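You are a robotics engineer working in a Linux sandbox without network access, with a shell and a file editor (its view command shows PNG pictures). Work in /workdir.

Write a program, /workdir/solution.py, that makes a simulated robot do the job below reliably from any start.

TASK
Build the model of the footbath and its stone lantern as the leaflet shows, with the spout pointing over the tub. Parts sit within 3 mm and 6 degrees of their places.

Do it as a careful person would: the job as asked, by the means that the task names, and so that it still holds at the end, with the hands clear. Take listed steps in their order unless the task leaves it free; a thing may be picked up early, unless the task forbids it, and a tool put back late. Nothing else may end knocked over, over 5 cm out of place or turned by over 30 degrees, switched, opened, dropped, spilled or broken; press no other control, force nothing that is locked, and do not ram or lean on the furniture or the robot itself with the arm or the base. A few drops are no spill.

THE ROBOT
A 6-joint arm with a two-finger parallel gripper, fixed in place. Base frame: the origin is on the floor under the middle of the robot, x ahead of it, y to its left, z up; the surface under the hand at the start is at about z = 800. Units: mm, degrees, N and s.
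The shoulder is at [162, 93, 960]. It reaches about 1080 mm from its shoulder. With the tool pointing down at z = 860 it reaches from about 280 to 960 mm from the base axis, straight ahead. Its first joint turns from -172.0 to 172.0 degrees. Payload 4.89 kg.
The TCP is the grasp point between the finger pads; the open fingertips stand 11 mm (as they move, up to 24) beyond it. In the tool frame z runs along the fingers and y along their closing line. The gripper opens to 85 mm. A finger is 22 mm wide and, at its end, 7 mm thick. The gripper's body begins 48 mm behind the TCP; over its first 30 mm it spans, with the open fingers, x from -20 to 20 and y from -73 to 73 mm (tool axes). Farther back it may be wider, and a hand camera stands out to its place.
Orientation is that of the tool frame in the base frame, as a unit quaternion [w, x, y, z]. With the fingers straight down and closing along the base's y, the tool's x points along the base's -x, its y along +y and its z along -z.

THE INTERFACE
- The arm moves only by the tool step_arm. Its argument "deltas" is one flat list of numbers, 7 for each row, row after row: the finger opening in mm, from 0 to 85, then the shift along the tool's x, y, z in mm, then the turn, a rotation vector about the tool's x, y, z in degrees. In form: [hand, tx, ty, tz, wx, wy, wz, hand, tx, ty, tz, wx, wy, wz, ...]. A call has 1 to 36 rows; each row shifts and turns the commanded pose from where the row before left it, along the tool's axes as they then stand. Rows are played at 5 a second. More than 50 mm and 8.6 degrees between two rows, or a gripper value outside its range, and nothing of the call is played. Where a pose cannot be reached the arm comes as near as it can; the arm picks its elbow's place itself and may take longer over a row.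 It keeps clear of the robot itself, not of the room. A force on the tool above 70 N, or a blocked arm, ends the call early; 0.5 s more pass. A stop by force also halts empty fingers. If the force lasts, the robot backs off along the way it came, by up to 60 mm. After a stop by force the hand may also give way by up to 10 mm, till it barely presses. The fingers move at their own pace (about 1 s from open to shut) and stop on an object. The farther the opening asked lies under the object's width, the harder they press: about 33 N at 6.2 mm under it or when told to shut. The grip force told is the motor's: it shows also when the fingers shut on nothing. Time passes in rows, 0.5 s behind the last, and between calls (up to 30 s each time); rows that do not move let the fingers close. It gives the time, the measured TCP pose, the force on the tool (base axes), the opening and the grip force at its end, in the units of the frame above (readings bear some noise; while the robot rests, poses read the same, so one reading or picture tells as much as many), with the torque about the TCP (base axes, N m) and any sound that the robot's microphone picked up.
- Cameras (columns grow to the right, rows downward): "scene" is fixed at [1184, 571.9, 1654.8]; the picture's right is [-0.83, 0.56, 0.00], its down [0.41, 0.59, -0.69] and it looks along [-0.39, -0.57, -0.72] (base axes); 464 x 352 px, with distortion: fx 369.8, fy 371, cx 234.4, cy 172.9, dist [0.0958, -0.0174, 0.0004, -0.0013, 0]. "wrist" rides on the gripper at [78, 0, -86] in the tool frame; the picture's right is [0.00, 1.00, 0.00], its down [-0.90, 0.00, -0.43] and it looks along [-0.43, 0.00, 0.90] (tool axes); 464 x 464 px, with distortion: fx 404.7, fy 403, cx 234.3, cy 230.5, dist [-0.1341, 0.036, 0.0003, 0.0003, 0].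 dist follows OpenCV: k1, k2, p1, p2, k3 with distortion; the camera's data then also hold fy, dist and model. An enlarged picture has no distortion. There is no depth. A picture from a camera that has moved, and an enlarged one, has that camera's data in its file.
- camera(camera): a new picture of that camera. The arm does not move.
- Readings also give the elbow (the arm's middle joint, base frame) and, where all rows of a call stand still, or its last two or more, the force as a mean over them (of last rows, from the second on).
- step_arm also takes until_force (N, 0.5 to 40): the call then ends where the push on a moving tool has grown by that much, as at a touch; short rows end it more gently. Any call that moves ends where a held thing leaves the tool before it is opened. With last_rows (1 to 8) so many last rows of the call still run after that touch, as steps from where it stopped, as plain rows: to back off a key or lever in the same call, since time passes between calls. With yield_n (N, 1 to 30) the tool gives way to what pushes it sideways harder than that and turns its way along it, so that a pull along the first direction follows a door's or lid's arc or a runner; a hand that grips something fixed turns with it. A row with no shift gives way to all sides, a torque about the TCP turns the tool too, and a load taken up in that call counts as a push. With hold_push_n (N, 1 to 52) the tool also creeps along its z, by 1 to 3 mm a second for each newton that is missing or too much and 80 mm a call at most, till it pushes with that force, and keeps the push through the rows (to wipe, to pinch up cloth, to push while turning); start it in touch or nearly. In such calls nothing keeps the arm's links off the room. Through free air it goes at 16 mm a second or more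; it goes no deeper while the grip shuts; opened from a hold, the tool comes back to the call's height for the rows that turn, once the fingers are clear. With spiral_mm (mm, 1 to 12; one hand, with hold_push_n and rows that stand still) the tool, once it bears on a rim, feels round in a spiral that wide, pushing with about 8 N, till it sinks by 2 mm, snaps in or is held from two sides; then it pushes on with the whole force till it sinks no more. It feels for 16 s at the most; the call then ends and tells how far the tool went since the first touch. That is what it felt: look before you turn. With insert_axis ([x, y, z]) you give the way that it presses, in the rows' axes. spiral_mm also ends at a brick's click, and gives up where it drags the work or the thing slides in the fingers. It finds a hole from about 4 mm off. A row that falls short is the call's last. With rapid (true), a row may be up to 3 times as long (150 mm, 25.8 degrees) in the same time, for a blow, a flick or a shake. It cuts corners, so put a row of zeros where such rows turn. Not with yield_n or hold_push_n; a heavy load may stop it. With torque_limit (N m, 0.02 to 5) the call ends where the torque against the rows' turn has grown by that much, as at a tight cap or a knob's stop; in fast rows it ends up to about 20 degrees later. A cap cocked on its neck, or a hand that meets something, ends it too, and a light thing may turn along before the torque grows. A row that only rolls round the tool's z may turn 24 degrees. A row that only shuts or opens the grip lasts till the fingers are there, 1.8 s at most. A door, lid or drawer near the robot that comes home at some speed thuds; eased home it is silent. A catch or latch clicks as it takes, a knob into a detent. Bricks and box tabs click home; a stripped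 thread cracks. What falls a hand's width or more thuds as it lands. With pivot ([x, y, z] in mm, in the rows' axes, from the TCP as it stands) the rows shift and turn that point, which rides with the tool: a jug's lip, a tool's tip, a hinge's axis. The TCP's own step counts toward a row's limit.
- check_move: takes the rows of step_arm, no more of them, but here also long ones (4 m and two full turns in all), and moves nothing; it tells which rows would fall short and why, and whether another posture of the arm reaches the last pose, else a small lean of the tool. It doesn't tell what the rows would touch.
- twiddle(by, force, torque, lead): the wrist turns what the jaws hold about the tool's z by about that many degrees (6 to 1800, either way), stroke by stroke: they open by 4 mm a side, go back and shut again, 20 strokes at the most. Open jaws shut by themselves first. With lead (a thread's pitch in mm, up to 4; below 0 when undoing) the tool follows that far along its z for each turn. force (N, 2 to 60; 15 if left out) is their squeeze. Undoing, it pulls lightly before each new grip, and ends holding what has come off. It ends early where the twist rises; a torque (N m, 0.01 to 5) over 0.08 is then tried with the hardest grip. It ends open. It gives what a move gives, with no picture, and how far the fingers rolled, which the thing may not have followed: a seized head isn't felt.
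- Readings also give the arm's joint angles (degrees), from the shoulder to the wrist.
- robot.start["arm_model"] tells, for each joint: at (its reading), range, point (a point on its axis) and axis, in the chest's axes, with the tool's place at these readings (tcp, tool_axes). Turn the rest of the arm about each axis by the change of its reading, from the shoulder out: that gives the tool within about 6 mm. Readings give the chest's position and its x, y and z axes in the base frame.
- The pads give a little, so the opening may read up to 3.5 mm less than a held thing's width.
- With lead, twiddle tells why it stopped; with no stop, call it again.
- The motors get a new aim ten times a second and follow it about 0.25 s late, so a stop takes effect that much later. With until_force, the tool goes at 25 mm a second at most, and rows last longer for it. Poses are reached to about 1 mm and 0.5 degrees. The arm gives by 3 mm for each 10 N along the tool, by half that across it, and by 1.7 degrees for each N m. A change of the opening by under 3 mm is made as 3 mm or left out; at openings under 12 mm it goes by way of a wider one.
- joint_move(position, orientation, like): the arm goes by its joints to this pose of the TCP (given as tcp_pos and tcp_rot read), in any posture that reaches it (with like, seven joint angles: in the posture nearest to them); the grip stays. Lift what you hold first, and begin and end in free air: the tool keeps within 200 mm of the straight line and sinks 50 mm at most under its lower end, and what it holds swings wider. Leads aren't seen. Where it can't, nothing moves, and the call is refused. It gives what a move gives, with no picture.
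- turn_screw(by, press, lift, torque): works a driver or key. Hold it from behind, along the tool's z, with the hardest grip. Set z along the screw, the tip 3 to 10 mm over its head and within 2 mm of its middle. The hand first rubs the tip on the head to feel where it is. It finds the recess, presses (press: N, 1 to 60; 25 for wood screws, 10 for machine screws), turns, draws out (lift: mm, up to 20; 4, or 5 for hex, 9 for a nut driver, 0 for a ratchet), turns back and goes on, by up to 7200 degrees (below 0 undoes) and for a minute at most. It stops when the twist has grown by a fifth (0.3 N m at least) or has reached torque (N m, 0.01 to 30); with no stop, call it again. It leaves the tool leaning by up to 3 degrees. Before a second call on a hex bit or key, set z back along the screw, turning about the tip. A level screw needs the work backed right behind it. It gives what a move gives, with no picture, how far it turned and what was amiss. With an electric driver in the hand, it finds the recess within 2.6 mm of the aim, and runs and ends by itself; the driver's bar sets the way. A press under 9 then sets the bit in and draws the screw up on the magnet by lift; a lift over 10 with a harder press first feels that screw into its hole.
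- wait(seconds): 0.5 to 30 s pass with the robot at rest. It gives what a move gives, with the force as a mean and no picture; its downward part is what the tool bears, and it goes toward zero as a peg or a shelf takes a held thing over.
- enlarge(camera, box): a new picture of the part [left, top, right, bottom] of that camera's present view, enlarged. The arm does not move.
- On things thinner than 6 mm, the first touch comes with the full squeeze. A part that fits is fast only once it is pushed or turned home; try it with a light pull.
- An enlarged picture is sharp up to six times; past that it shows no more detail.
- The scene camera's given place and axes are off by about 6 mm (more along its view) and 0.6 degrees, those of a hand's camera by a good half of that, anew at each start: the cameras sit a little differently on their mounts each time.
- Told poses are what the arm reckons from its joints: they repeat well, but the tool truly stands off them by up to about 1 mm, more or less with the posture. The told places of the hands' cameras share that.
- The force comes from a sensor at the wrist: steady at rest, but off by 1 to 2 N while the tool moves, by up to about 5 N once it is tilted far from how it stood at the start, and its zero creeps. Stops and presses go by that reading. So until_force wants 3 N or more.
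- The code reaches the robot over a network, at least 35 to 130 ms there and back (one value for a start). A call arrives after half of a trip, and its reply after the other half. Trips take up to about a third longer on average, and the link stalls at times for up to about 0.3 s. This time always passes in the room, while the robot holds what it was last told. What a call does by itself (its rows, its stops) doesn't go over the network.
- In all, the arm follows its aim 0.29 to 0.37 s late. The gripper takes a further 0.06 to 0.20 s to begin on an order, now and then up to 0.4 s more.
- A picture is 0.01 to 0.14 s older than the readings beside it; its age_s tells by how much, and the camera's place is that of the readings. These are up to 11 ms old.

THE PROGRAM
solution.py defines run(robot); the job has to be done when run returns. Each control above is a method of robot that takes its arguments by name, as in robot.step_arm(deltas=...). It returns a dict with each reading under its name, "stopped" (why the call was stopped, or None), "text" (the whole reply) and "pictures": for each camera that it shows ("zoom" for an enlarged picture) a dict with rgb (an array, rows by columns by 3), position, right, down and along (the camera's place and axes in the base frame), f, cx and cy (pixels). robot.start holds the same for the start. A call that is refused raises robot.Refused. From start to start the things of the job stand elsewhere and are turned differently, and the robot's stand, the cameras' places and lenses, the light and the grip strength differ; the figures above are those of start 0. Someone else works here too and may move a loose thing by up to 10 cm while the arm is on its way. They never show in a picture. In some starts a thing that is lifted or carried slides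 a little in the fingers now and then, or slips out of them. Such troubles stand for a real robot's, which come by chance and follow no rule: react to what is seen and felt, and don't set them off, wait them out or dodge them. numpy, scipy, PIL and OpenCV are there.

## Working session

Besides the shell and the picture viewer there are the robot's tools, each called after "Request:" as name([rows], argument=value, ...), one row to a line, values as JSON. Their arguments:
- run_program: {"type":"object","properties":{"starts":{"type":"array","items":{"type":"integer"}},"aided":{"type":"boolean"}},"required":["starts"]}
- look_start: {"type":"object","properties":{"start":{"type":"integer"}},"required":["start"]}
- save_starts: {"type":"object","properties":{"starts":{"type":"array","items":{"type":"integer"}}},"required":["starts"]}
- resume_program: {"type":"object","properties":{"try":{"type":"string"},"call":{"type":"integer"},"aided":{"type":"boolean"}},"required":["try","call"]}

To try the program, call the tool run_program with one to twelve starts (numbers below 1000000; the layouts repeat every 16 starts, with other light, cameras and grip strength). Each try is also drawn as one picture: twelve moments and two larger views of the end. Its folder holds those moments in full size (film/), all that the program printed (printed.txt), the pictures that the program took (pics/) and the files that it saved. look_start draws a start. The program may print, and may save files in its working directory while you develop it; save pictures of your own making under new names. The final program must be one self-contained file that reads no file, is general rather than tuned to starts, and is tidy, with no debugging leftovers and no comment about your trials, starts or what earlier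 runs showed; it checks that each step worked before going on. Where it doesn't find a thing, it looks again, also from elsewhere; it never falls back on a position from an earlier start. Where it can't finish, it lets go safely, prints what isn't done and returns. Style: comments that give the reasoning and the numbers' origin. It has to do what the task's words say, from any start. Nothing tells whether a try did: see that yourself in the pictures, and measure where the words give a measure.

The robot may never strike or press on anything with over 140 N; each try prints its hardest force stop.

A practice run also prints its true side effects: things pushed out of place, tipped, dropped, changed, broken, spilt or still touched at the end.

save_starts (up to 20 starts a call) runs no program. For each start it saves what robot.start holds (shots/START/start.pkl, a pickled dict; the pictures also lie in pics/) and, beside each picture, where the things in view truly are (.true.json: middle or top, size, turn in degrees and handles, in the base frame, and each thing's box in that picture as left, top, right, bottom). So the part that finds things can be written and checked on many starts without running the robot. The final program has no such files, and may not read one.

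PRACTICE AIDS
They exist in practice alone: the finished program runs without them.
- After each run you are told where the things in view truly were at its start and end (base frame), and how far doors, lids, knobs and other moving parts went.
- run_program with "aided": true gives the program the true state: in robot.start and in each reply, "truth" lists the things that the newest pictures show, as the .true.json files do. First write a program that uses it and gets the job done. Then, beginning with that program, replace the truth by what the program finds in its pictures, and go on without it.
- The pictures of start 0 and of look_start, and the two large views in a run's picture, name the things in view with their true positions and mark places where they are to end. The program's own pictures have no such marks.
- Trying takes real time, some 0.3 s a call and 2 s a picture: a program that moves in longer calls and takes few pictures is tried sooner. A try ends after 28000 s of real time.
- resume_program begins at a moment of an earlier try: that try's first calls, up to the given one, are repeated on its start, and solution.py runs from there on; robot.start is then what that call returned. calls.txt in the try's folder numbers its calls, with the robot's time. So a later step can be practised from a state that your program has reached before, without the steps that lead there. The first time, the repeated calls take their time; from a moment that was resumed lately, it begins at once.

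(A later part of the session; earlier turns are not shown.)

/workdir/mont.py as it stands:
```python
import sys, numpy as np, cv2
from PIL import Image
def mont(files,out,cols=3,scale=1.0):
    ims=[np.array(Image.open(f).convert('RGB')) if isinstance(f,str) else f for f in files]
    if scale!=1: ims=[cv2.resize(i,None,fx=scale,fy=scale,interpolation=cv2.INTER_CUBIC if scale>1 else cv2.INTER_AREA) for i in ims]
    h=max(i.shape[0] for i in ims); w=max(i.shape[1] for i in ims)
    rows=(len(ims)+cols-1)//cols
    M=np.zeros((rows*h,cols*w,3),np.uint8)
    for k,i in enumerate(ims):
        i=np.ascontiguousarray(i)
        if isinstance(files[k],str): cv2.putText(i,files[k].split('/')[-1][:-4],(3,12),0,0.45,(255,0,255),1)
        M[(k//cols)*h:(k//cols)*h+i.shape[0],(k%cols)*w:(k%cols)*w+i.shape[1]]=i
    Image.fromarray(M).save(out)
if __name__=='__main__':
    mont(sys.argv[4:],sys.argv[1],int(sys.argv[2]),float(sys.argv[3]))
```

```bash
cd /workdir && ls && cat build.py && cat src/a_head.py src/b_shape.py
```

```text
build.py
dev
explore_lib.py
he18.pkl
m1.py
m2.py
m3.py
measure.py
mont.py
pics
runs
shots
solution.py
src
start0
t1.py
t2.py
view
import sys,glob
s=''.join(open(f).read() for f in sorted(glob.glob('/workdir/src/*.py')))
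for d in sys.argv[1:]: s+='\n\n'+open(f'/workdir/dev/{d}.py').read()
open('/workdir/solution.py','w').write(s)
"""Builds the footbath model and its stone lantern in the leaflet's order."""
import itertools

import cv2
import numpy as np
from scipy import ndimage
from scipy.spatial import ConvexHull, cKDTree
from scipy.spatial.transform import Rotation

# ------------------------------------------------------------------ poses
# A pose is a 4 x 4 matrix. Lengths are in mm, angles in degrees.

X, Y, Z = np.eye(3)


def unit(v):
    v = np.asarray(v, float)
    return v / np.maximum(np.linalg.norm(v, axis=-1, keepdims=True), 1e-9)


def shift(x=0.0, y=0.0, z=0.0):
    pose = np.eye(4)
    pose[:3, 3] = x, y, z
    return pose


def turn(x=0.0, y=0.0, z=0.0):
    """The turn by this rotation vector."""
    pose = np.eye(4)
    pose[:3, :3] = cv2.Rodrigues(np.radians([x, y, z]))[0]
    return pose


def inverse(pose):
    out = np.eye(4)
    out[:3, :3] = pose[:3, :3].T
    out[:3, 3] = -pose[:3, 3] @ pose[:3, :3]
    return out


def carry(pose, points):
    return np.asarray(points, float) @ pose[:3, :3].T + pose[:3, 3]


def rotvec(pose):
    return Rotation.from_matrix(pose[:3, :3]).as_rotvec(degrees=True)


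def heading(v):
    return float(np.degrees(np.arctan2(v[1], v[0])))


def angle(a, b):
    return float(np.degrees(np.arccos(np.clip(unit(a) @ unit(b), -1, 1))))


def norm(v):
    return float(np.linalg.norm(v))


def nudge(step):
    """Six numbers (shift, then turn) as a pose."""
    return shift(*step[:3]) @ turn(*step[3:])


# ----------------------------------------------------------------- shapes

def rect(z, length, width, x=0.0, y=0.0):
    return [(x + a * length / 2, y + b * width / 2, z)
            for a, b in ((-1, -1), (1, -1), (1, 1), (-1, 1))]


def circle(centre, u, v, count=12):
    a = np.linspace(0, 2 * np.pi, count, endpoint=False)[:, None]
    return centre + np.cos(a) * np.asarray(u) + np.sin(a) * np.asarray(v)


class Solid:
    """A convex body skinned over rings of corners. Its edges are rounded by
    `bevel`; on a `smooth` one they show only as its outline."""

    def __init__(self, paint, rings, bevel=0.0, smooth=False):
        rings = np.array(rings, float)
        levels, n = rings.shape[:2]
        self.paint, self.bevel, self.smooth = paint, bevel, smooth
        self.corners = rings.reshape(-1, 3)
        loops = [list(range(n)), list(range((levels - 1) * n, levels * n))]
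        loops += [[k * n + i, k * n + (i + 1) % n, (k + 1) * n + (i + 1) % n, (k + 1) * n + i]
                  for k in range(levels - 1) for i in range(n)]
        self.faces, sides = [], {}
        for loop in loops:
            face = self.corners[loop]
            normal = unit(np.cross(face, np.roll(face, -1, 0)).sum(0))
            normal *= np.sign(normal @ (face[0] - self.corners.mean(0)))
            self.faces.append((face, normal))
            for pair in zip(loop, loop[1:] + loop[:1]):
                sides.setdefault(tuple(sorted(pair)), []).append(normal)
        self.edges = [(self.corners[i], self.corners[j], *two) for (i, j), two in sides.items()]
        self.normals = np.array([normal for _, normal in self.faces])
        self.offsets = np.array([normal @ face[0] for face, normal in self.faces])

    def outside(self, points):
        """About how far the points lie outside (below 0: inside)."""
        return (points @ self.normals.T - self.offsets).max(1)

    def hides(self, points, eye, grow):
        """Whether the solid, grown by so much, cuts each point's line of sight."""
        depth = points @ self.normals.T - self.offsets - grow
        slope = (eye - points) @ self.normals.T
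        slope[np.abs(slope) < 1e-9] = 1e-9
        cut = -depth / slope
        enter = np.where(slope < 0, cut, 0).max(1, initial=0)
        return enter < np.where(slope > 0, cut, 1).min(1, initial=1)


def block(paint, *levels, x=0.0, y=0.0, bevel=0.0):
    """An upright solid through rectangles, each given as (z, length, width)."""
    return Solid(paint, [rect(*level, x, y) for level in levels], bevel)


def prism(paint, outline, length, bevel=0.0):
    """An outline of (y, z) corners drawn out along x."""
    return Solid(paint, [[(x, y, z) for y, z in outline] for x in (-length / 2, length / 2)], bevel)


def spread(corners, spacing):
    """Points all over a convex face, its edges included."""
    corners = np.asarray(corners, float)
    u = unit(corners[1] - corners[0])
    v = np.cross(unit(np.cross(u, corners[2] - corners[1])), u)
    flat = (corners - corners[0]) @ np.stack([u, v], 1)
    axes = [np.arange(lo + spacing / 2, hi, spacing) for lo, hi in zip(flat.min(0), flat.max(0))]
    grid = np.stack(np.meshgrid(*axes), -1).reshape(-1, 2)
    for a, b in zip(flat, np.roll(flat, -1, 0)):
        grid = grid[(grid - a) @ [a[1] - b[1], b[0] - a[0]] > 0]
    rim = [np.linspace(a, b, int(norm(b - a) / spacing) + 1, endpoint=False)
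           for a, b in zip(corners, np.roll(corners, -1, 0))]
    return np.vstack(rim + [corners[0] + grid @ np.stack([u, v])])


class Shape:
    """A kind of thing, upright, with its origin under its middle.

    marks: (paint, corners, normal) of holes and painted patches.
    turns: into how many like positions a full turn about z brings it.
    flats: pairs of faces for the pads, as (axis across them, low corner, high corner).
    """

    def __init__(self, name, solids, marks=(), turns=1, flats=(), reversible=False):
        self.name, self.solids, self.flats = name, solids, flats
        self.marks = [(paint, np.array(corners, float), n) for paint, corners, n in marks]
        self.corners = np.vstack([solid.corners for solid in solids])
        self.middle = (self.corners.min(0) + self.corners.max(0)) / 2
        self.radius = np.linalg.norm(self.corners - self.middle, axis=1).max()
        self.height = self.corners[:, 2].max()
        self.likes = [turn(z=360 * k / turns) for k in range(turns)]
        if reversible:
            self.likes += [like @ shift(z=self.height) @ turn(x=180) for like in self.likes]
        faces = [face for solid in solids for face, _ in solid.faces]
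        self.skin = np.vstack([spread(face, max(3, self.radius / 30)) for face in faces])
        self.rough = thin_out(self.skin, max(8, self.radius / 14))
        self._sample_edges()

    def _sample_edges(self):
        edges = [(*edge, solid.bevel, solid.smooth) for solid in self.solids
                 for edge in solid.edges if edge[2] @ edge[3] < 0.999]
        edges += [(a, b, n, n, 0.0, False) for _, corners, n in self.marks
                  for a, b in zip(corners, np.roll(corners, -1, 0))]
        # Short edges are sampled more densely: they alone fix a beam along its length.
        samples = [(a + (b - a) * t, unit(b - a), *rest) for a, b, *rest in edges
                   for t in np.linspace(0, 1, int(norm(b - a) ** 0.65) + 3)[1:-1]]
        self.edge_points = [np.array(column) for column in zip(*samples)]

    def outside(self, points):
        return np.min([solid.outside(points) for solid in self.solids], 0)


def thin_out(points, cell):
    return points[np.unique(np.round(points / cell), axis=0, return_index=True)[1]]


def hole(z, length, width, x=0.0, y=0.0, normal=Z):
    return "hole", rect(z, length, width, x, y), normal


def patches(paint, y, x_range, z_range, turns):
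    """A patch on the side at y, repeated round the z axis."""
    (x0, x1), (z0, z1) = x_range, z_range
    corners = [(x0, y, z0), (x1, y, z0), (x1, y, z1), (x0, y, z1)]
    ways = [turn(z=360 * k / turns) for k in range(turns)]
    return [(paint, carry(way, corners), way[:3, 1]) for way in ways]


def foot(paint, length, width, top=10.0, x=0.0):
    """A chamfered tenon that points down."""
    return block(paint, (0, length - 3.5, width - 3.5), (2.5, length, width), (top, length, width), x=x)


def peg(paint, bottom, top, tip, chamfer):
    """A chamfered tenon that points up."""
    return block(paint, (bottom, 8, 8), (top - chamfer, 8, 8), (top, tip, tip))


def beam(name, paint, length, mortises):
    marks = [hole(z, size, 8.6, x, normal=normal) for x, size in mortises
             for z, normal in ((0, -Z), (11, Z))]
    flats = [(axis, (-length / 2, -8, 0), (length / 2, 8, 11)) for axis in (1, 2)]
    return Shape(name, [block(paint, (0, length, 16), (11, length, 16))], marks, 2, flats, True)


# The kit's sizes, measured by fitting these shapes to enlarged pictures from several sides.
DECK = 18.0     # the base's upper face over the table
BASE = Shape(
    "base", [block("plate", (2, 230, 144), (DECK, 230, 144), x=22)],
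    [hole(DECK, 9.4, 9.4, x, y) for x, y in ((-58, -42), (-58, 42), (58, -42), (58, 42), (-50, 0), (112, -44))]
    + [hole(DECK, 6.5, 16.5, x, y) for x in (-26, 26) for y in (-34, 34)]
    + [("plate", rect(DECK, 76.7, 40.9), Z),
       ("moss", circle((110.3, 26, DECK + 0.2), 19.8 * X, 33.7 * Y, 24), Z)])
TUB = Shape(
    "tub", [block("wood", (0, 72.5, 36.5), (2.5, 76, 40), (17, 76, 40))],
    [("water", rect(17, 67, 31), Z)], 2,
    [(1, (-38, -20, 2.5), (38, 20, 17)), (0, (-38, -20, 2.5), (38, 20, 17))])
SPOUT = Shape(
    "spout",
    [foot("green", 9, 9), block("green", (10, 14, 14), (40, 14, 14), bevel=2.5),
     Solid("green", [circle(centre, (0.72, 0, 2.91), 3 * Y) for centre in ((6, 0, 33.4), (26.1, 0, 28.4))],
           smooth=True)],
    flats=[(1, (-6, -7, 11), (6, 7, 39))])
BENCH = Shape(
    "bench",
    [foot("red", 6, 15.8, 17, x) for x in (-26, 26)] + [block("red", (17, 70, 15.8), (25, 70, 15.8), bevel=0.7)],
    turns=2, flats=[(axis, (-35, -8, 17), (35, 8, 25)) for axis in (1, 0)])
POST = Shape(
    "post",
    [foot("brown", 9, 9), block("brown", (10, 14, 14), (72, 14, 14), bevel=0.6), peg("brown", 72, 93.5, 4, 3)],
    turns=4, flats=[(axis, (-7, -7, 10), (7, 7, 72)) for axis in (0, 1)])
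SHORT_BEAM = beam("short beam", "red", 114, ((-42, 8.6), (0, 24.4), (42, 8.6)))
LONG_BEAM = beam("long beam", "brown", 160, ((-58, 8.6), (58, 8.6)))
GABLE = Shape(
    "gable",
    [foot("brown", 24, 8), block("white", (10, 65, 12), (26.4, 65, 12), (41, 16, 12)), peg("brown", 41, 51, 4, 3)],
    [mark for x, top in ((-19, 32), (0, 41), (19, 32)) for mark in patches("brown", 6.2, (x - 2, x + 2), (10, top), 2)],
    2, [(1, (-16, -6, 10), (16, 6, 39))])
ROOF = Shape(
    "roof",
    [prism("slate", [(12 * s, 33), (66 * s, 0), (66 * s, 5), (12 * s, 36.5)], 168) for s in (-1, 1)]
    + [block("slate", (33, 172, 24), (52.5, 172, 24))],
    [hole(52.5, 24.6, 10.5)], 2, [(1, (-86, -12, 38), (86, 12, 52.5))])
VENT = Shape(
    "steam vent",
    [foot("brown", 24, 10), block("white", (10, 36, 22), (23, 36, 22)),
     prism("slate", [(-16, 23), (16, 23), (16, 31), (0, 38), (-16, 31)], 46, 0.7)],
    turns=2, flats=[(1, (-23, -16, 23), (23, 16, 31)), (0, (-23, -14, 23), (23, 14, 34))])
PILLAR = Shape(
    "stone pillar",
    [foot("stone", 9, 9), block("stone", (10, 16, 16), (38, 16, 16), bevel=1.6), peg("stone", 38, 45.5, 4.6, 2.4)],
    turns=4, flats=[(axis, (-8, -8, 11), (8, 8, 37)) for axis in (0, 1)])
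LIGHT_BOX = Shape(
    "light box", [block("stone", (0, 24, 24), (20, 24, 24), bevel=1.0), peg("stone", 20, 27, 4.6, 2.4)],
    patches("yellow", 12.2, (-5.5, 5.5), (6, 16), 4) + [hole(0, 8.6, 8.6, normal=-Z)],
    4, [(axis, (-12, -12, 0), (12, 12, 20)) for axis in (0, 1)])
HAT = Shape(
    "stone hat",
    [block("stone", (0, 36, 36), (9, 36, 36), (18, 7, 7), bevel=0.6),
     Solid("stone", [circle(z * Z, r * X, r * Y) for z, r in ((17.5, 3.6), (20, 4.7), (22.4, 4.1), (27, 0.5))],
           smooth=True)],
    [hole(0, 8.6, 8.6, normal=-Z)], 4, [(axis, (-18, -18, 0), (18, 18, 9)) for axis in (0, 1)])
RACK = Shape(
    "rack", [block("wood", (0, 190, 130), (18, 190, 130))],
    [hole(18, length, 10.5, x, -45) for x, length in ((-75, 10.5), (-25, 10.5), (60, 25.2))])
# The leaflet is an A3 sheet on a board that leans back by 30 degrees, with a foot behind it.
LEAFLET = Shape(
    "leaflet", [prism("white", [(0, 0), (4, 0), (153, 262), (149, 264)], 422),
                block("white", (0, 422, 188), (2, 422, 188), y=98)])

RACKED = ([(POST, shift(x, 45, 8)) for x in (-75, -25, 25, 75)]
          + [(GABLE, shift(x, 0, 8)) for x in (-50, 50)])

# The leaflet's steps 2 to 13: the part, its place on the base, and how deep its joint is.
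# The tub goes in before the spout, whose pipe (its x axis) then points over it.
STEPS = (
    [(TUB, shift(0, 0, DECK - 6), 6), (SPOUT, shift(-50, 0, DECK - 10), 10)]
    + [(BENCH, shift(0, y, DECK - 8), 8) for y in (34, -34)]
    + [(POST, shift(x, y, DECK - 10), 10) for y in (42, -42) for x in (58, -58)]
    + [(SHORT_BEAM, shift(x, 0, DECK + 62) @ turn(z=90), 21.5) for x in (-58, 58)]
    + [(LONG_BEAM, shift(0, y, DECK + 73), 10.5) for y in (42, -42)]
    + [(GABLE, shift(x, 0, DECK + 63) @ turn(z=90), 10) for x in (58, -58)]
    + [(LONG_BEAM, shift(0, 0, DECK + 104), 10), (ROOF, shift(0, 0, DECK + 76), 10),
       (VENT, shift(0, 0, DECK + 118.5), 10), (PILLAR, shift(112, -44, DECK - 10), 10),
       (LIGHT_BOX, shift(112, -44, DECK + 28), 7.5), (HAT, shift(112, -44, DECK + 48), 7)])
KIT = [shape for shape, _, _ in STEPS]


class Body:
    """A thing in the room. `seat` is its place on the base once it is built in."""

    def __init__(self, shape, pose):
        self.shape, self.pose, self.seat = shape, pose, None

    @property
    def middle(self):
        return carry(self.pose, self.shape.middle)
```

```bash
cd /workdir && cat src/c_arm.py src/d_view.py
```

```text
# ---------------------------------------------------------------- the arm

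TABLE = 800.0
# Lengths as robot.start["arm_model"] tells them.
SHOULDER = np.array([60.0, 0.0, 960.0])     # on the first joint's axis
UPPER_ARM, FOREARM, WRIST_ASIDE, WRIST_LINK, WRIST_TO_TCP = 425.0, 392.0, 134.0, 100.0, 242.1
DOWN = turn(y=180)


class Trouble(Exception):
    """A step did not work out; the message says how."""


class Dropped(Trouble):
    """The held part has left the fingers."""


def posture(tool):
    """The last joint's angle and the links as (end, end, radius), elbow up;
    None where that is out of reach or near a joint's end or a singular posture."""
    along = tool[:3, 2]
    wrist = tool[:3, 3] - WRIST_TO_TCP * along
    out = wrist - SHOULDER
    if np.hypot(*out[:2]) < 300:
        return None
    first = np.arctan2(out[1], out[0]) - np.arcsin(WRIST_ASIDE / np.hypot(*out[:2]))
    ahead = np.array([np.cos(first), np.sin(first), 0])
    aside = np.array([-ahead[1], ahead[0], 0])
    link = unit((along @ ahead) * Z - along[2] * ahead)
    knuckle = wrist - WRIST_LINK * link
    r, h = (knuckle - SHOULDER) @ ahead, knuckle[2] - SHOULDER[2]
    bend = (r * r + h * h - UPPER_ARM ** 2 - FOREARM ** 2) / (2 * UPPER_ARM * FOREARM)
    if not -0.85 < bend < 0.975 or abs(along @ aside) > 0.93:     # elbow within 13 to 148 degrees
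        return None
    second = np.arctan2(r, h) - np.arctan2(FOREARM * np.sqrt(1 - bend ** 2), UPPER_ARM + FOREARM * bend)
    elbow = SHOULDER + UPPER_ARM * (np.sin(second) * ahead + np.cos(second) * Z)
    roll = np.degrees(np.arctan2(link @ tool[:3, 1], -link @ tool[:3, 0]))
    forearm_end = knuckle - 127 * aside
    return roll, [(SHOULDER + 138 * aside, elbow + 138 * aside, 50), (elbow, elbow + 150 * aside, 65),
                  (elbow, forearm_end, 45), (forearm_end, knuckle, 55), (knuckle, wrist, 55),
                  (wrist, tool[:3, 3] - 110 * along, 48)]


def fingertip(opening):
    """How far the tips stand beyond the TCP: they swing on 57 mm links, from 11 to 24 mm."""
    return min(24.0, np.sqrt(57.15 ** 2 - (opening / 2 - 5) ** 2) - 32.1)


def hand_boxes(opening):
    """The half of the hand at y > 0 as boxes (low corner, high corner), from the stated
    sizes and from pictures: pad, finger, two links, body, barrel, camera with its stalk."""
    y, tip = opening / 2, fingertip(opening)
    return np.array([[(-11, y, tip - 38), (11, y + 7.5, tip)],
                     [(-8, y + 7, tip - 38), (8, y + 15, tip - 4)],
                     [(-20, y + 2, -48), (20, y + 24, tip - 34)],
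                     [(-20, y + 2, -48), (20, min(73, y + 42), tip - 46)],
                     [(-20, 0, -80), (20, 73, -48)],
                     [(-38, 0, -145), (38, 40, -74)],
                     [(38, 0, -122), (104, 20, -76)]])


def hand_gap(points, opening):
    """The least distance from the hand of points given in the tool's frame."""
    points = np.column_stack([points[:, 0], np.abs(points[:, 1]), points[:, 2]])
    points = points[((points > (-65, -1, -170)) & (points < (130, 100, 50))).all(1)]
    gap = 25.0
    for low, high in hand_boxes(opening) if len(points) else ():
        beyond = np.maximum(np.maximum(low - points, points - high), 0)
        gap = min(gap, np.sqrt(np.einsum("ij,ij->i", beyond, beyond).min()))
    return gap


def hand_height(tool, opening):
    """The height of the hand's lowest corner over the table."""
    up = np.array([tool[2, 0], -abs(tool[2, 1]), tool[2, 2]])
    return tool[2, 3] + (hand_boxes(opening) * up).min(1).sum(1).min() - TABLE


def between(start, end, stride=45.0):
    """Poses from after start to end, a row apart. The hand rolls the way that
    keeps the last joint within its range."""
    ends = posture(start), posture(end)
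    lean = unit(np.cross(start[:3, 2], end[:3, 2])) * angle(start[:3, 2], end[:3, 2])
    twist = heading((inverse(turn(*lean) @ start) @ end)[:3, 0])
    if all(ends):
        twist += 360 * round((ends[1][0] - ends[0][0] - twist) / 360)
    way = end[:3, 3] - start[:3, 3]
    count = int(max(norm(way) / stride, np.hypot(norm(lean), twist) / 8.0)) + 1
    poses = []
    for t in np.arange(1, count + 1) / count:
        pose = turn(*lean * t) @ start @ turn(z=twist * t)
        pose[:3, 3] = start[:3, 3] + way * t
        poses.append(pose)
    return poses


class Room:
    """What the arm has to keep clear of, as points on the things' faces."""

    def __init__(self, bodies):
        none = [np.zeros((0, 3))]
        self.skin = np.vstack(none + [carry(body.pose, body.shape.skin) for body in bodies])
        self.rough = np.vstack(none + [carry(body.pose, body.shape.rough) for body in bodies])
        self.tall = self.rough[self.rough[:, 2] > TABLE + 60]
        self.tree = cKDTree(self.rough)

    def reaches(self, tool, margin=12.0, roll_limit=168.0):
        """Whether the arm can take this pose with its links clear."""
        found = posture(tool)
        if not found or abs(found[0]) > roll_limit:
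            return False
        for a, b, radius in found[1]:
            offsets = self.tall - a
            offsets -= np.clip(offsets @ (b - a) / ((b - a) @ (b - a)), 0, 1)[:, None] * (b - a)
            nearest = np.sqrt(np.einsum("ij,ij->i", offsets, offsets).min(initial=1e9))
            if min(nearest, a[2] - TABLE, b[2] - TABLE) < radius + margin:
                return False
        return True

    def gap(self, tool, opening):
        """The hand's distance from the things, up to 25 mm."""
        return hand_gap(carry(inverse(tool), self.skin), opening)

    def free(self, tool, opening, load, margin):
        """Whether arm, hand and load (points in the tool's frame) pass here."""
        if hand_height(tool, opening) < margin or not self.reaches(tool, 6.0, 173.0):
            return False
        if hand_gap(carry(inverse(tool), self.rough), opening) < margin:
            return False
        if load is None:
            return True
        load = carry(tool, load)
        return (load[:, 2].min() > TABLE + margin
                and self.tree.query(load, distance_upper_bound=margin)[0].min() >= margin)

    def route(self, start, end, opening, load=None):
        """A clear way as a list of poses, or None. It keeps 20 mm off everything,
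        less only near its two ends."""
        def clear(pose):
            travelled = min(norm(pose[:3, 3] - other[:3, 3]) for other in (start, end))
            return travelled < 1 or self.free(pose, opening, load, min(20.0, 1 + travelled / 4))

        for stations in self._detours(start, end):
            legs = list(zip([start] + stations, stations + [end]))
            if all(map(clear, stations)) and all(clear(pose) for leg in legs for pose in between(*leg, 18.0)):
                return [pose for leg in legs for pose in between(*leg)]
        return None

    @staticmethod
    def _detours(start, end):
        def raised(pose, z, inward):
            toward = unit((SHOULDER - pose[:3, 3]) * (1, 1, 0))
            rise = max(0.0, z - pose[2, 3])
            return [shift(*(rise * (Z + inward * toward))) @ pose] if rise > 1 else []

        if norm(start[:2, 3] - end[:2, 3]) < 40:
            yield []
        # From 130 mm up, hand and load pass over any loose part, wherever it has got to.
        heights = TABLE + np.array([130, 170, 210, 250, 300, 350, 400])
        for z, inward in itertools.product(heights, (0.0, 0.4, 1.0)):
            yield raised(start, z, inward) + raised(end, z, inward)
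        direct = between(start, end, 10.0)
        for z, share, radius in itertools.product(heights[1:], (0.5, 0.0, 0.99), (700, 780, 600)):
            via = direct[int(share * len(direct))].copy()
            toward = unit((direct[len(direct) // 2][:3, 3] - SHOULDER) * (1, 1, 0))
            via[:3, 3] = *(SHOULDER + radius * toward)[:2], z
            for lift, inward in ((z, 0.0), (z, 0.5), (heights[0], 0.4)):
                yield raised(start, lift, inward) + [via] + raised(end, lift, inward)


class Arm:
    """Turns poses into rows and keeps the last readings."""

    def __init__(self, robot):
        self.robot = robot
        self.asked = 85.0       # the opening that the rows ask for
        self._read(robot.start)

    def _read(self, reply):
        w, x, y, z = reply["tcp_rot"]
        self.tool = shift(*reply["tcp_pos"])
        self.tool[:3, :3] = Rotation.from_quat([x, y, z, w]).as_matrix()
        self.opening = reply["opening"]
        self.force = np.array(reply.get("mean force", reply["ft_force"]))

    def play(self, poses, still=2, **options):
        """Goes through the poses, then stands for some rows so that the arm stops
        ringing. Returns why it was stopped, or None."""
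        poses = list(poses) or [self.tool]
        poses += poses[-1:] * still
        for first in range(0, len(poses), 36):
            batch = poses[first:first + 36]
            steps = [inverse(a) @ b for a, b in zip([self.tool] + batch, batch)]
            rows = [float(n) for step in steps for n in (self.asked, *step[:3, 3], *rotvec(step))]
            reply = self.robot.step_arm(deltas=rows, **options)
            self._read(reply)
            if reply["stopped"]:
                return reply["stopped"]
        return None

    def line(self, goal, stride=45.0, still=2, **options):
        return self.play(between(self.tool, goal, stride), still, **options)

    def fingers(self, opening):
        self.asked = float(np.clip(opening, 0, 85))
        self.play([], still=2)

    def rest(self):
        self._read(self.robot.wait(seconds=0.5))


# --------------------------------------------------------------- pictures

def camera_pose(picture):
    pose = shift(*picture["position"])
    left, _, right = np.linalg.svd(np.stack([picture[k] for k in ("right", "down", "along")], 1))
    pose[:3, :3] = left @ right
    return pose


def finger_solids(opening):
    return [block("hand", (low[2], *(high - low)[:2]), (high[2], *(high - low)[:2]), y=side * (low[1] + high[1]) / 2)
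            for low, high in hand_boxes(opening)[:4] for side in (-1, 1)]


class View:
    """A picture without distortion and the pose of the camera that took it.
    A wrist picture also knows where the tool and its fingers were."""

    def __init__(self, picture, correction, mount=None, opening=None):
        self.rgb, self.f = picture["rgb"], float(picture["f"])
        self.centre = np.array([picture["cx"], picture["cy"]]) - 0.5    # told from the pixels' corners
        if "dist" in picture:
            lens, ideal = (np.array([[self.f, 0, self.centre[0]], [0, fy, self.centre[1]], [0, 0, 1]])
                           for fy in (picture["fy"], self.f))
            maps = cv2.initUndistortRectifyMap(lens, np.array(picture["dist"], float), None, ideal,
                                               self.rgb.shape[1::-1], cv2.CV_32FC1)
            self.rgb = cv2.remap(self.rgb, *maps, cv2.INTER_CUBIC, borderMode=cv2.BORDER_REPLICATE)
        self.size = np.array(self.rgb.shape[1::-1])
        self.smooth = cv2.GaussianBlur(self.rgb.astype(np.float32), (0, 0), 0.9)
        self.told = camera_pose(picture)
        self.pose = self.told @ correction
        self.tool = None if mount is None else self.told @ inverse(mount)
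        self.fingers = [] if mount is None else finger_solids(opening)
        self._distances = None

    @property
    def eye(self):
        return self.pose[:3, 3]

    def project(self, points):
        local = (points - self.eye) @ self.pose[:3, :3]
        return local[..., :2] / np.maximum(local[..., 2:], 5.0) * self.f + self.centre

    def ground(self, pixels, z):
        """Where the pixels' lines of sight meet the level z."""
        flat = (np.asarray(pixels, float) - self.centre) / self.f
        rays = flat @ self.pose[:3, :2].T + self.pose[:3, 2]
        return self.eye + rays * ((z - self.eye[2]) / np.minimum(rays[..., 2:], -0.05))

    def scale(self, point):
        """Pixels to the mm at that point."""
        return self.f / np.maximum((point - self.eye) @ self.pose[:3, 2], 5.0)

    def within(self, pixels, border=3):
        return ((pixels >= border) & (pixels < self.size - 1 - border)).all(-1)

    def hidden(self, points, others):
        """Which points lie behind the fingers or other bodies."""
        hidden = np.zeros(len(points), bool)
        if not len(points):
            return hidden
        middle = points.mean(0)
        width, sight = np.linalg.norm(points - middle, axis=1).max(), unit(self.eye - middle)
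        groups = [(self.fingers, self.tool, 0.4)] if self.fingers else []
        groups += [(body.shape.solids, body.pose, -0.5) for body in others
                   if norm(np.cross(body.middle - middle, sight)) < width + body.shape.radius]
        for solids, pose, grow in groups:
            local, eye = carry(inverse(pose), points), carry(inverse(pose), self.eye)
            for solid in solids:
                hidden |= solid.hides(local, eye, grow)
        return hidden

    def outline(self, body, others=()):
        """Points on the body's visible edges, the edges' directions, and which of them
        are sure to show (outlines and marks, unlike creases within one colour)."""
        points, along, n1, n2, bevel, smooth = body.shape.edge_points
        eye = carry(inverse(body.pose), self.eye)
        sight = unit(eye - points)
        front, back = np.sort([(sight * n).sum(1) for n in (n1, n2)], 0)[::-1]
        rim = back < 0
        # A rounded edge shows where the line of sight grazes it.
        graze = unit(np.cross(along, sight))
        graze *= np.sign((graze * (n1 + n2)).sum(1, keepdims=True))
        fold = (n1 * n2).sum(1, keepdims=True)
        seen = points + bevel[:, None] * (np.where(rim[:, None], graze, unit(n1 + n2)) - (n1 + n2) / (1 + fold))
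        seen = carry(body.pose, seen)
        keep = np.flatnonzero((front > 0.05) & (rim | ~smooth & (back > 0.1)) & self.within(self.project(seen)))
        for solid in body.shape.solids:
            keep = keep[~solid.hides(points[keep], eye, -0.05)]
        keep = keep[~self.hidden(seen[keep], others)]
        return seen[keep], along[keep] @ body.pose[:3, :3].T, (rim | (fold[:, 0] > 0.999))[keep]

    def edges_across(self, points, along, reach):
        """Looks for edges up to `reach` mm to either side of each point. Returns the
        directions looked in, and the offsets (mm) and strengths (0 to 1) of the three best."""
        pixels = self.project(points)
        tangent = unit(self.project(points + 0.1 * along) - pixels)
        normal = tangent[:, ::-1] * (1, -1)
        across = unit(np.cross(along, self.eye - points))
        gain = ((self.project(points + 0.1 * across) - pixels) * normal).sum(1) / 0.1
        half = int(max(2.0, reach * np.median(np.abs(gain)))) + 2
        steps = np.arange(-half, half + 0.1, 0.5)
        grid = pixels[:, None] + steps[:, None] * normal[:, None]
        profile = np.mean([cv2.remap(self.smooth, (grid + k * tangent[:, None]).astype(np.float32), None,
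                                     cv2.INTER_CUBIC, borderMode=cv2.BORDER_REPLICATE) for k in (-2, 0, 2)], 0)
        slope = np.linalg.norm(profile[:, 2:] - profile[:, :-2], axis=2)
        before, here, after = slope[:, :-2], slope[:, 1:-1], slope[:, 2:]
        # Grain gives slopes of about 1 grey level a pixel, soft shadows 2 % of the brightness.
        faint = 1.5 + 0.03 * profile[:, 2:-2].mean(2)
        strength = ((here >= before) & (here > after)) * here ** 2 / (here ** 2 + faint ** 2)
        offsets = steps[2:-2] + 0.25 * (before - after) / np.minimum(before - 2 * here + after, -1e-6)
        best = np.argsort(-strength, 1)[:, :3]
        return (across, np.take_along_axis(offsets, best, 1) / gain[:, None],
                np.take_along_axis(strength, best, 1))

    def edge_distances(self):
        """For each of 8 edge directions, how many pixels away the nearest such edge is."""
        if self._distances is None:
            level = 1.5 + 0.03 * self.smooth.mean(2, keepdims=True)
            dx, dy = (cv2.Sobel(self.smooth, cv2.CV_32F, k, 1 - k) * (12.5 / level) for k in (1, 0))
            edges = cv2.Canny(dx.astype(np.int16), dy.astype(np.int16), 45, 90, L2gradient=True) > 0
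            twice = np.arctan2(-2 * (dx * dy).sum(2), (dy * dy - dx * dx).sum(2))
            self._distances = np.array([
                cv2.distanceTransform((~(edges & (np.cos(twice - k * np.pi / 4) > 0.72))).astype(np.uint8),
                                      cv2.DIST_L2, 3) for k in range(8)]).clip(0, 99)
        return self._distances

    def facets(self, body):
        """The body's painted polygons in the picture, the farthest first."""
        eye = carry(inverse(body.pose), self.eye)
        facets = []
        for solid in sorted(body.shape.solids, key=lambda solid: -norm(solid.corners.mean(0) - eye)):
            own = [(solid.paint, *face) for face in solid.faces]
            own += [mark for mark in body.shape.marks if solid.outside(mark[1]).max() < 0.5]
            facets += [(paint, self.project(carry(body.pose, corners)))
                       for paint, corners, normal in own if normal @ (eye - corners[0]) > 0]
        return facets

    def cover(self, bodies, fingers=False):
        """The mask of the pixels that these bodies take up."""
        mask = np.zeros(self.rgb.shape[:2], np.uint8)
        groups = [(body.shape.solids, body.pose) for body in bodies]
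        for solids, pose in groups + [(self.fingers, self.tool)] * fingers:
            for solid in solids:
                pixels = self.project(carry(pose, solid.corners)).round().astype(np.int32)
                cv2.fillConvexPoly(mask, cv2.convexHull(pixels), 1)
        return mask > 0


def frame_at(point, axes=None):
    frame = np.eye(4) if axes is None else axes.copy()
    frame[:3, 3] = point
    return frame


def solve_edges(rows, offsets, strengths, worth, reach, sigma, gone):
    """The step that best brings each point onto one of the edges found beside it.
    sigma is how far each unknown is expected to stray, gone how far it already has."""
    step = np.zeros(rows.shape[1])
    for width in reach * np.array([0.8, 0.6, 0.45, 0.35, 0.35]):
        weights = strengths ** 2 / (1 + ((offsets - (rows @ step)[:, None]) / width) ** 2) ** 2
        pick = np.arange(len(rows)), weights.argmax(1)
        weighted = rows.T * (weights[pick] * worth)
        step = np.linalg.solve(weighted @ rows + np.diag(sigma ** -2.0), weighted @ offsets[pick] - gone / sigma ** 2)
    return step


def edge_evidence(body, view, others, reach):
    """What solve_edges needs from one view, or None if too little of the body shows."""
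    points, along, sure = view.outline(body, others)
    if len(points) < 8:
        return None
    across, offsets, strengths = view.edges_across(points, along, reach)
    # Neighbouring points err alike, so all count as about 30 measurements of 0.1 mm and 0.3 pixels.
    worth = np.where(sure, 1.0, 0.5) * min(0.5, 30 / len(points)) / (0.1 ** 2 + (0.3 / view.scale(points)) ** 2)
    return points, across, offsets, strengths, worth


def motion_rows(points, across, frame):
    """How far the points move across their edges for each mm and degree of the frame."""
    lever = np.cross(points - frame[:3, 3], across) * np.pi / 180
    return np.hstack([across @ frame[:3, :3], lever @ frame[:3, :3]])


def refine(body, views, others, sigma, frame=None, reaches=(2.5, 1.4, 0.8)):
    """The body moved so that its edges lie on those in the pictures. sigma gives the
    expected error along and about the frame's axes (by default the room's, at its middle)."""
    frame = frame_at(body.middle) if frame is None else frame
    local, gone, sigma = inverse(frame) @ body.pose, np.zeros(6), np.array(sigma, float)
    for reach in reaches:
        moved = Body(body.shape, frame @ local)
        evidence = [found for view in views if (found := edge_evidence(moved, view, others, reach))]
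        if evidence:
            points, across, offsets, strengths, worth = map(np.concatenate, zip(*evidence))
            reach = max(reach, 1.5 / max(view.scale(moved.middle) for view in views))
            step = solve_edges(motion_rows(points, across, frame), offsets, strengths, worth, reach, sigma, gone)
            frame, gone = frame @ nudge(step), gone + step
    return Body(body.shape, frame @ local)


def support(body, view, others):
    """The share of the body's sure edges that the picture shows where they should be."""
    points, along, sure = view.outline(body, others)
    if sure.sum() < 8:
        return 0.0
    _, offsets, strengths = view.edges_across(points[sure], along[sure], 1.0)
    slack = np.hypot(0.45, 0.9 / view.scale(body.middle))
    return float((np.minimum(1, 1.5 * strengths) * np.exp(-(offsets / slack) ** 4)).max(1).mean())


def match(body, moves, view, others, slack):
    """For each small move of the body, how near to edges (within about slack mm) it brings its outline."""
    points, along, sure = view.outline(body, others)
    every = sure.sum() // 130 + 1
    points, along = points[sure][::every], along[sure][::every]
    if len(points) < 8:
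        return np.zeros(len(moves))
    turns = moves[:, :3, :3].transpose(0, 2, 1)
    points = points @ turns + moves[:, None, :3, 3]
    pixels = view.project(points)
    tangent = view.project(points + along @ turns) - pixels
    direction = np.round(np.arctan2(tangent[..., 1], tangent[..., 0]) * 8 / np.pi).astype(int) % 8
    u, v = np.moveaxis(np.clip(pixels.round().astype(int), 0, view.size - 1), -1, 0)
    distance = view.edge_distances()[direction, v, u] / max(1.5, slack * view.scale(body.middle))
    return (view.within(pixels) / (1 + distance ** 2)).mean(1)


def grid_of_moves(frame, *ranges):
    """All moves made of these shifts along and turns about the frame's axes."""
    steps = np.stack(np.meshgrid(*ranges), -1).reshape(-1, 6)
    moves = np.tile(np.eye(4), (len(steps), 1, 1))
    moves[:, :3, 3] = steps[:, :3]
    moves[:, :3, :3] = Rotation.from_rotvec(steps[:, 3:], degrees=True).as_matrix()
    return frame @ moves @ inverse(frame)


def span(reach, step):
    return np.arange(-round(reach / step), round(reach / step) + 1) * float(step)
```

```bash
cd /workdir && cat dev/util.py dev/survey0.py t2.py; ls runs shots dev view | head -150
```

```text
import glob,pickle,json,time,sys
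for _f in sorted(glob.glob('/workdir/src/*.py')): exec(compile(open(_f).read(),_f,'exec'))
sys.path.insert(0,'/workdir')
from mont import mont
NAMES={'model tub':TUB,'model bench':BENCH,'model post':POST,'bamboo spout':SPOUT,'short beam':SHORT_BEAM,'long beam':LONG_BEAM,'white gable':GABLE,'model roof':ROOF,'steam vent':VENT,'stone pillar':PILLAR,'stone light box':LIGHT_BOX,'stone hat':HAT}
SHAPES={s.name:s for s in KIT+[BASE,RACK,LEAFLET]}
def truebody(t):
    s=NAMES[t['name']]; return Body(s,shift(*t['centre'][:2],t['foot_top_z'][0])@turn(z=t['yaw'])@shift(-s.middle[0],0,0))
def truth(s): return [truebody(t) for t in json.load(open(f'/workdir/shots/{s%16}/pics/000_scene.true.json'))['things']]
def overlay(view,bodies,others=(),k=2,text=None):
    o=cv2.resize(np.clip(view.rgb*(125/np.median(view.rgb)).clip(1,1.8),0,255).astype(np.uint8),None,fx=k,fy=k,interpolation=cv2.INTER_CUBIC)
    for b in bodies:
        p,a,sure=view.outline(b,[x for x in list(bodies)+list(others) if x is not b])
        for q,s in zip(view.project(p),sure): cv2.circle(o,tuple(np.round(q*k+(k-1)/2).astype(int)),k,(0,255,0) if s else (255,0,255),-1)
    if text: cv2.putText(o,text,(4,16*k),0,0.55*k,(255,255,0),k)
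    return o
import pickle
def run(robot):
    arm=Arm(robot); w=robot.start['pictures']['wrist']; sc=robot.start['pictures']['scene']
    cam=np.eye(4); cam[:3]=np.stack([w['right'],w['down'],w['along'],w['position']],1); mount=inverse(arm.tool)@cam
    aim=sc['position']+sc['along']*(800-sc['position'][2])/sc['along'][2]
    az0=heading(aim-SHOULDER); out=[]
    arm.line(shift(z=1135-arm.tool[2,3])@arm.tool)
    for r,azs in ((610,(-40,-20,0,20,40)),(830,(36,18,0,-18,-36))):
        for a in azs:
            d=turn(z=az0+a)
            tool=shift(*SHOULDER[:2])@d@shift(min(r,730)-110,0,1135)@DOWN@turn(y=18 if r<700 else 4)
            arm.line(tool,still=3)
            p=robot.camera(camera='wrist')['pictures']['wrist']; out.append((p,arm.tool,arm.opening))
            if a==0:
                for box in ([116,60,348,292],[190,150,268,228]):
                    p=robot.enlarge(camera='wrist',box=box)['pictures']['zoom']; out.append((p,arm.tool,arm.opening))
    pickle.dump((out,robot.start,mount),open('survey.pkl','wb'))
exec(open('dev/util.py').read())
np.set_printoptions(precision=2,suppress=True,linewidth=200)
stats={}
for s in (0,3,5,6,8,13,14,15):
    out,st,mount=pickle.load(open(f'runs/007_start{s}/survey.pkl','rb'))
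    B=truth(s)
    ex={5:[(VENT,637,-130,-156),(PILLAR,751,-435,-165),(LIGHT_BOX,555,-274,-66)],15:[(VENT,764,-186,132),(LIGHT_BOX,626,-571,45),(HAT,432,-465,-67)]}.get(s,[])
    B+=[Body(k,shift(x,y,800)@turn(z=a)) for k,x,y,a in ex]
    V=[View(p,np.eye(4),mount,op) for p,t,op in out if 'dist' in p]
    ring=[]
    for v in V:
        m=v.cover([b for b in B if b.shape not in (POST,GABLE)]); d=ndimage.distance_transform_edt(~m) if m.any() else m*0.
        v.ring=(d>12)&(d<20)&~v.cover(B,True); v.near=(d>4)&(d<8)&~v.cover(B,True); ring.append(np.log(v.smooth[v.ring]+6))
    ring=np.vstack(ring); ref=np.median(ring-ring[:,1:2],0); print(s,'table',ref,[int(np.median(v.smooth[v.ring][:,1])) for v in V if v.ring.sum()>100])
    for v in V:
        if v.ring.sum()<500: continue
        L=np.log(v.smooth+6)-ref; l0=np.median(L[v.ring][:,1]); F=np.dstack([L[...,0]-L[...,1],L[...,2]-L[...,1],L.mean(2)-l0])
        stats.setdefault('table',[]).append(F[v.ring]); stats.setdefault('shadow',[]).append(F[v.near])
        for b in B:
            oth=[x for x in B if x is not b]
            if not v.within(v.project(b.middle),20): continue
            mv=grid_of_moves(frame_at(b.middle),span(8,1),span(8,1),0,0,0,0); sc=match(b,mv,v,oth,1.5)
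            f=refine(Body(b.shape,mv[sc.argmax()]@b.pose),[v],oth,(3,3,.1,.1,.1,3)); q=support(f,v,oth)
            stats.setdefault('sup '+b.shape.name,[]).append([[q,sc.max(),norm(f.middle-b.middle)]])
            if q<.5: continue
            lab=np.zeros(v.rgb.shape[:2],np.uint8); names=[None]
            for paint,poly in v.facets(f):
                if paint not in names: names.append(paint)
                cv2.fillConvexPoly(lab,poly.round().astype(np.int32),names.index(paint))
            for i,n in enumerate(names[1:],1): stats.setdefault(n,[]).append(F[ndimage.binary_erosion(lab==i,iterations=2)&~v.cover(oth,True)])
for k,v in stats.items():
    v=np.vstack(v)
    if len(v): print(k.ljust(16),len(v),*np.percentile(v,[5,25,50,75,95],axis=0).T)
dev:
survey0.py
util.py

runs:
002_start1
003_start13
004_start2
006_start18
007_start0
007_start13
007_start14
007_start15
007_start3
007_start5
007_start6
007_start8

shots:
0
1
10
11
12
13
14
15
16
18
2
21
3
31
32
34
4
47
5
50
6
7
8
9

view:
a.png
b.png
c.png
scene0.png
scene1.png
wrist0.png
wrist1.png
```

View /workdir/start0/pics/000_scene.png

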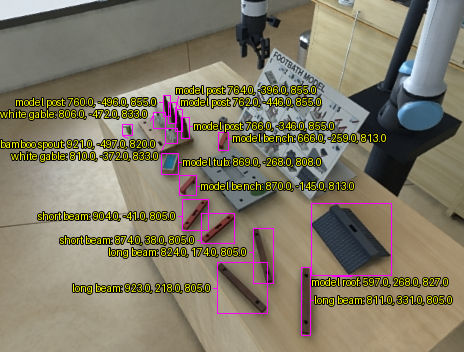

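```bash
cd /workdir && export OMP_NUM_THREADS=1 OPENBLAS_NUM_THREADS=1 && cat > t3.py <<'E'
exec(open('dev/util.py').read())
s=int(sys.argv[1])
out,st,mount=pickle.load(open(f'runs/007_start{s}/survey.pkl','rb'))
mont([p['rgb'] for p,t,o in out if 'dist' in p],'view/a.png',5,0.8)
print(st.keys()); print(st['text'][:1500])
E
python3 t3.py 0
```

```text
dict_keys(['stopped', 'text', 'time_s', 'tcp_pos', 'tcp_rot', 'ft_force', 'moment', 'opening', 'grip_force', 'joint angles', 'elbow', 'chest position', 'chest axes', 'pictures', 'arm_model'])
time_s: 0.0
tcp_pos: [519.4, -303.5, 1054.2]
tcp_rot: [0.0, 0.0, 1.0, 0.001]
ft_force: [0.0, 0.0, 0.0]
moment: [0.0, 0.0, 0.0]
opening: 85.2
grip_force: 0.0
joint angles: [-47.5, 7.0, 0.0, 95.6, 102.6, 90.0, -47.6]
elbow: [100.0, -32.9, 1382.0]
chest position: [-0.2, -0.2, 960.0]
chest axes: [[1.0, 0.0, 0.0], [0.0, 1.0, 0.0], [0.0, 0.0, 1.0]]
```

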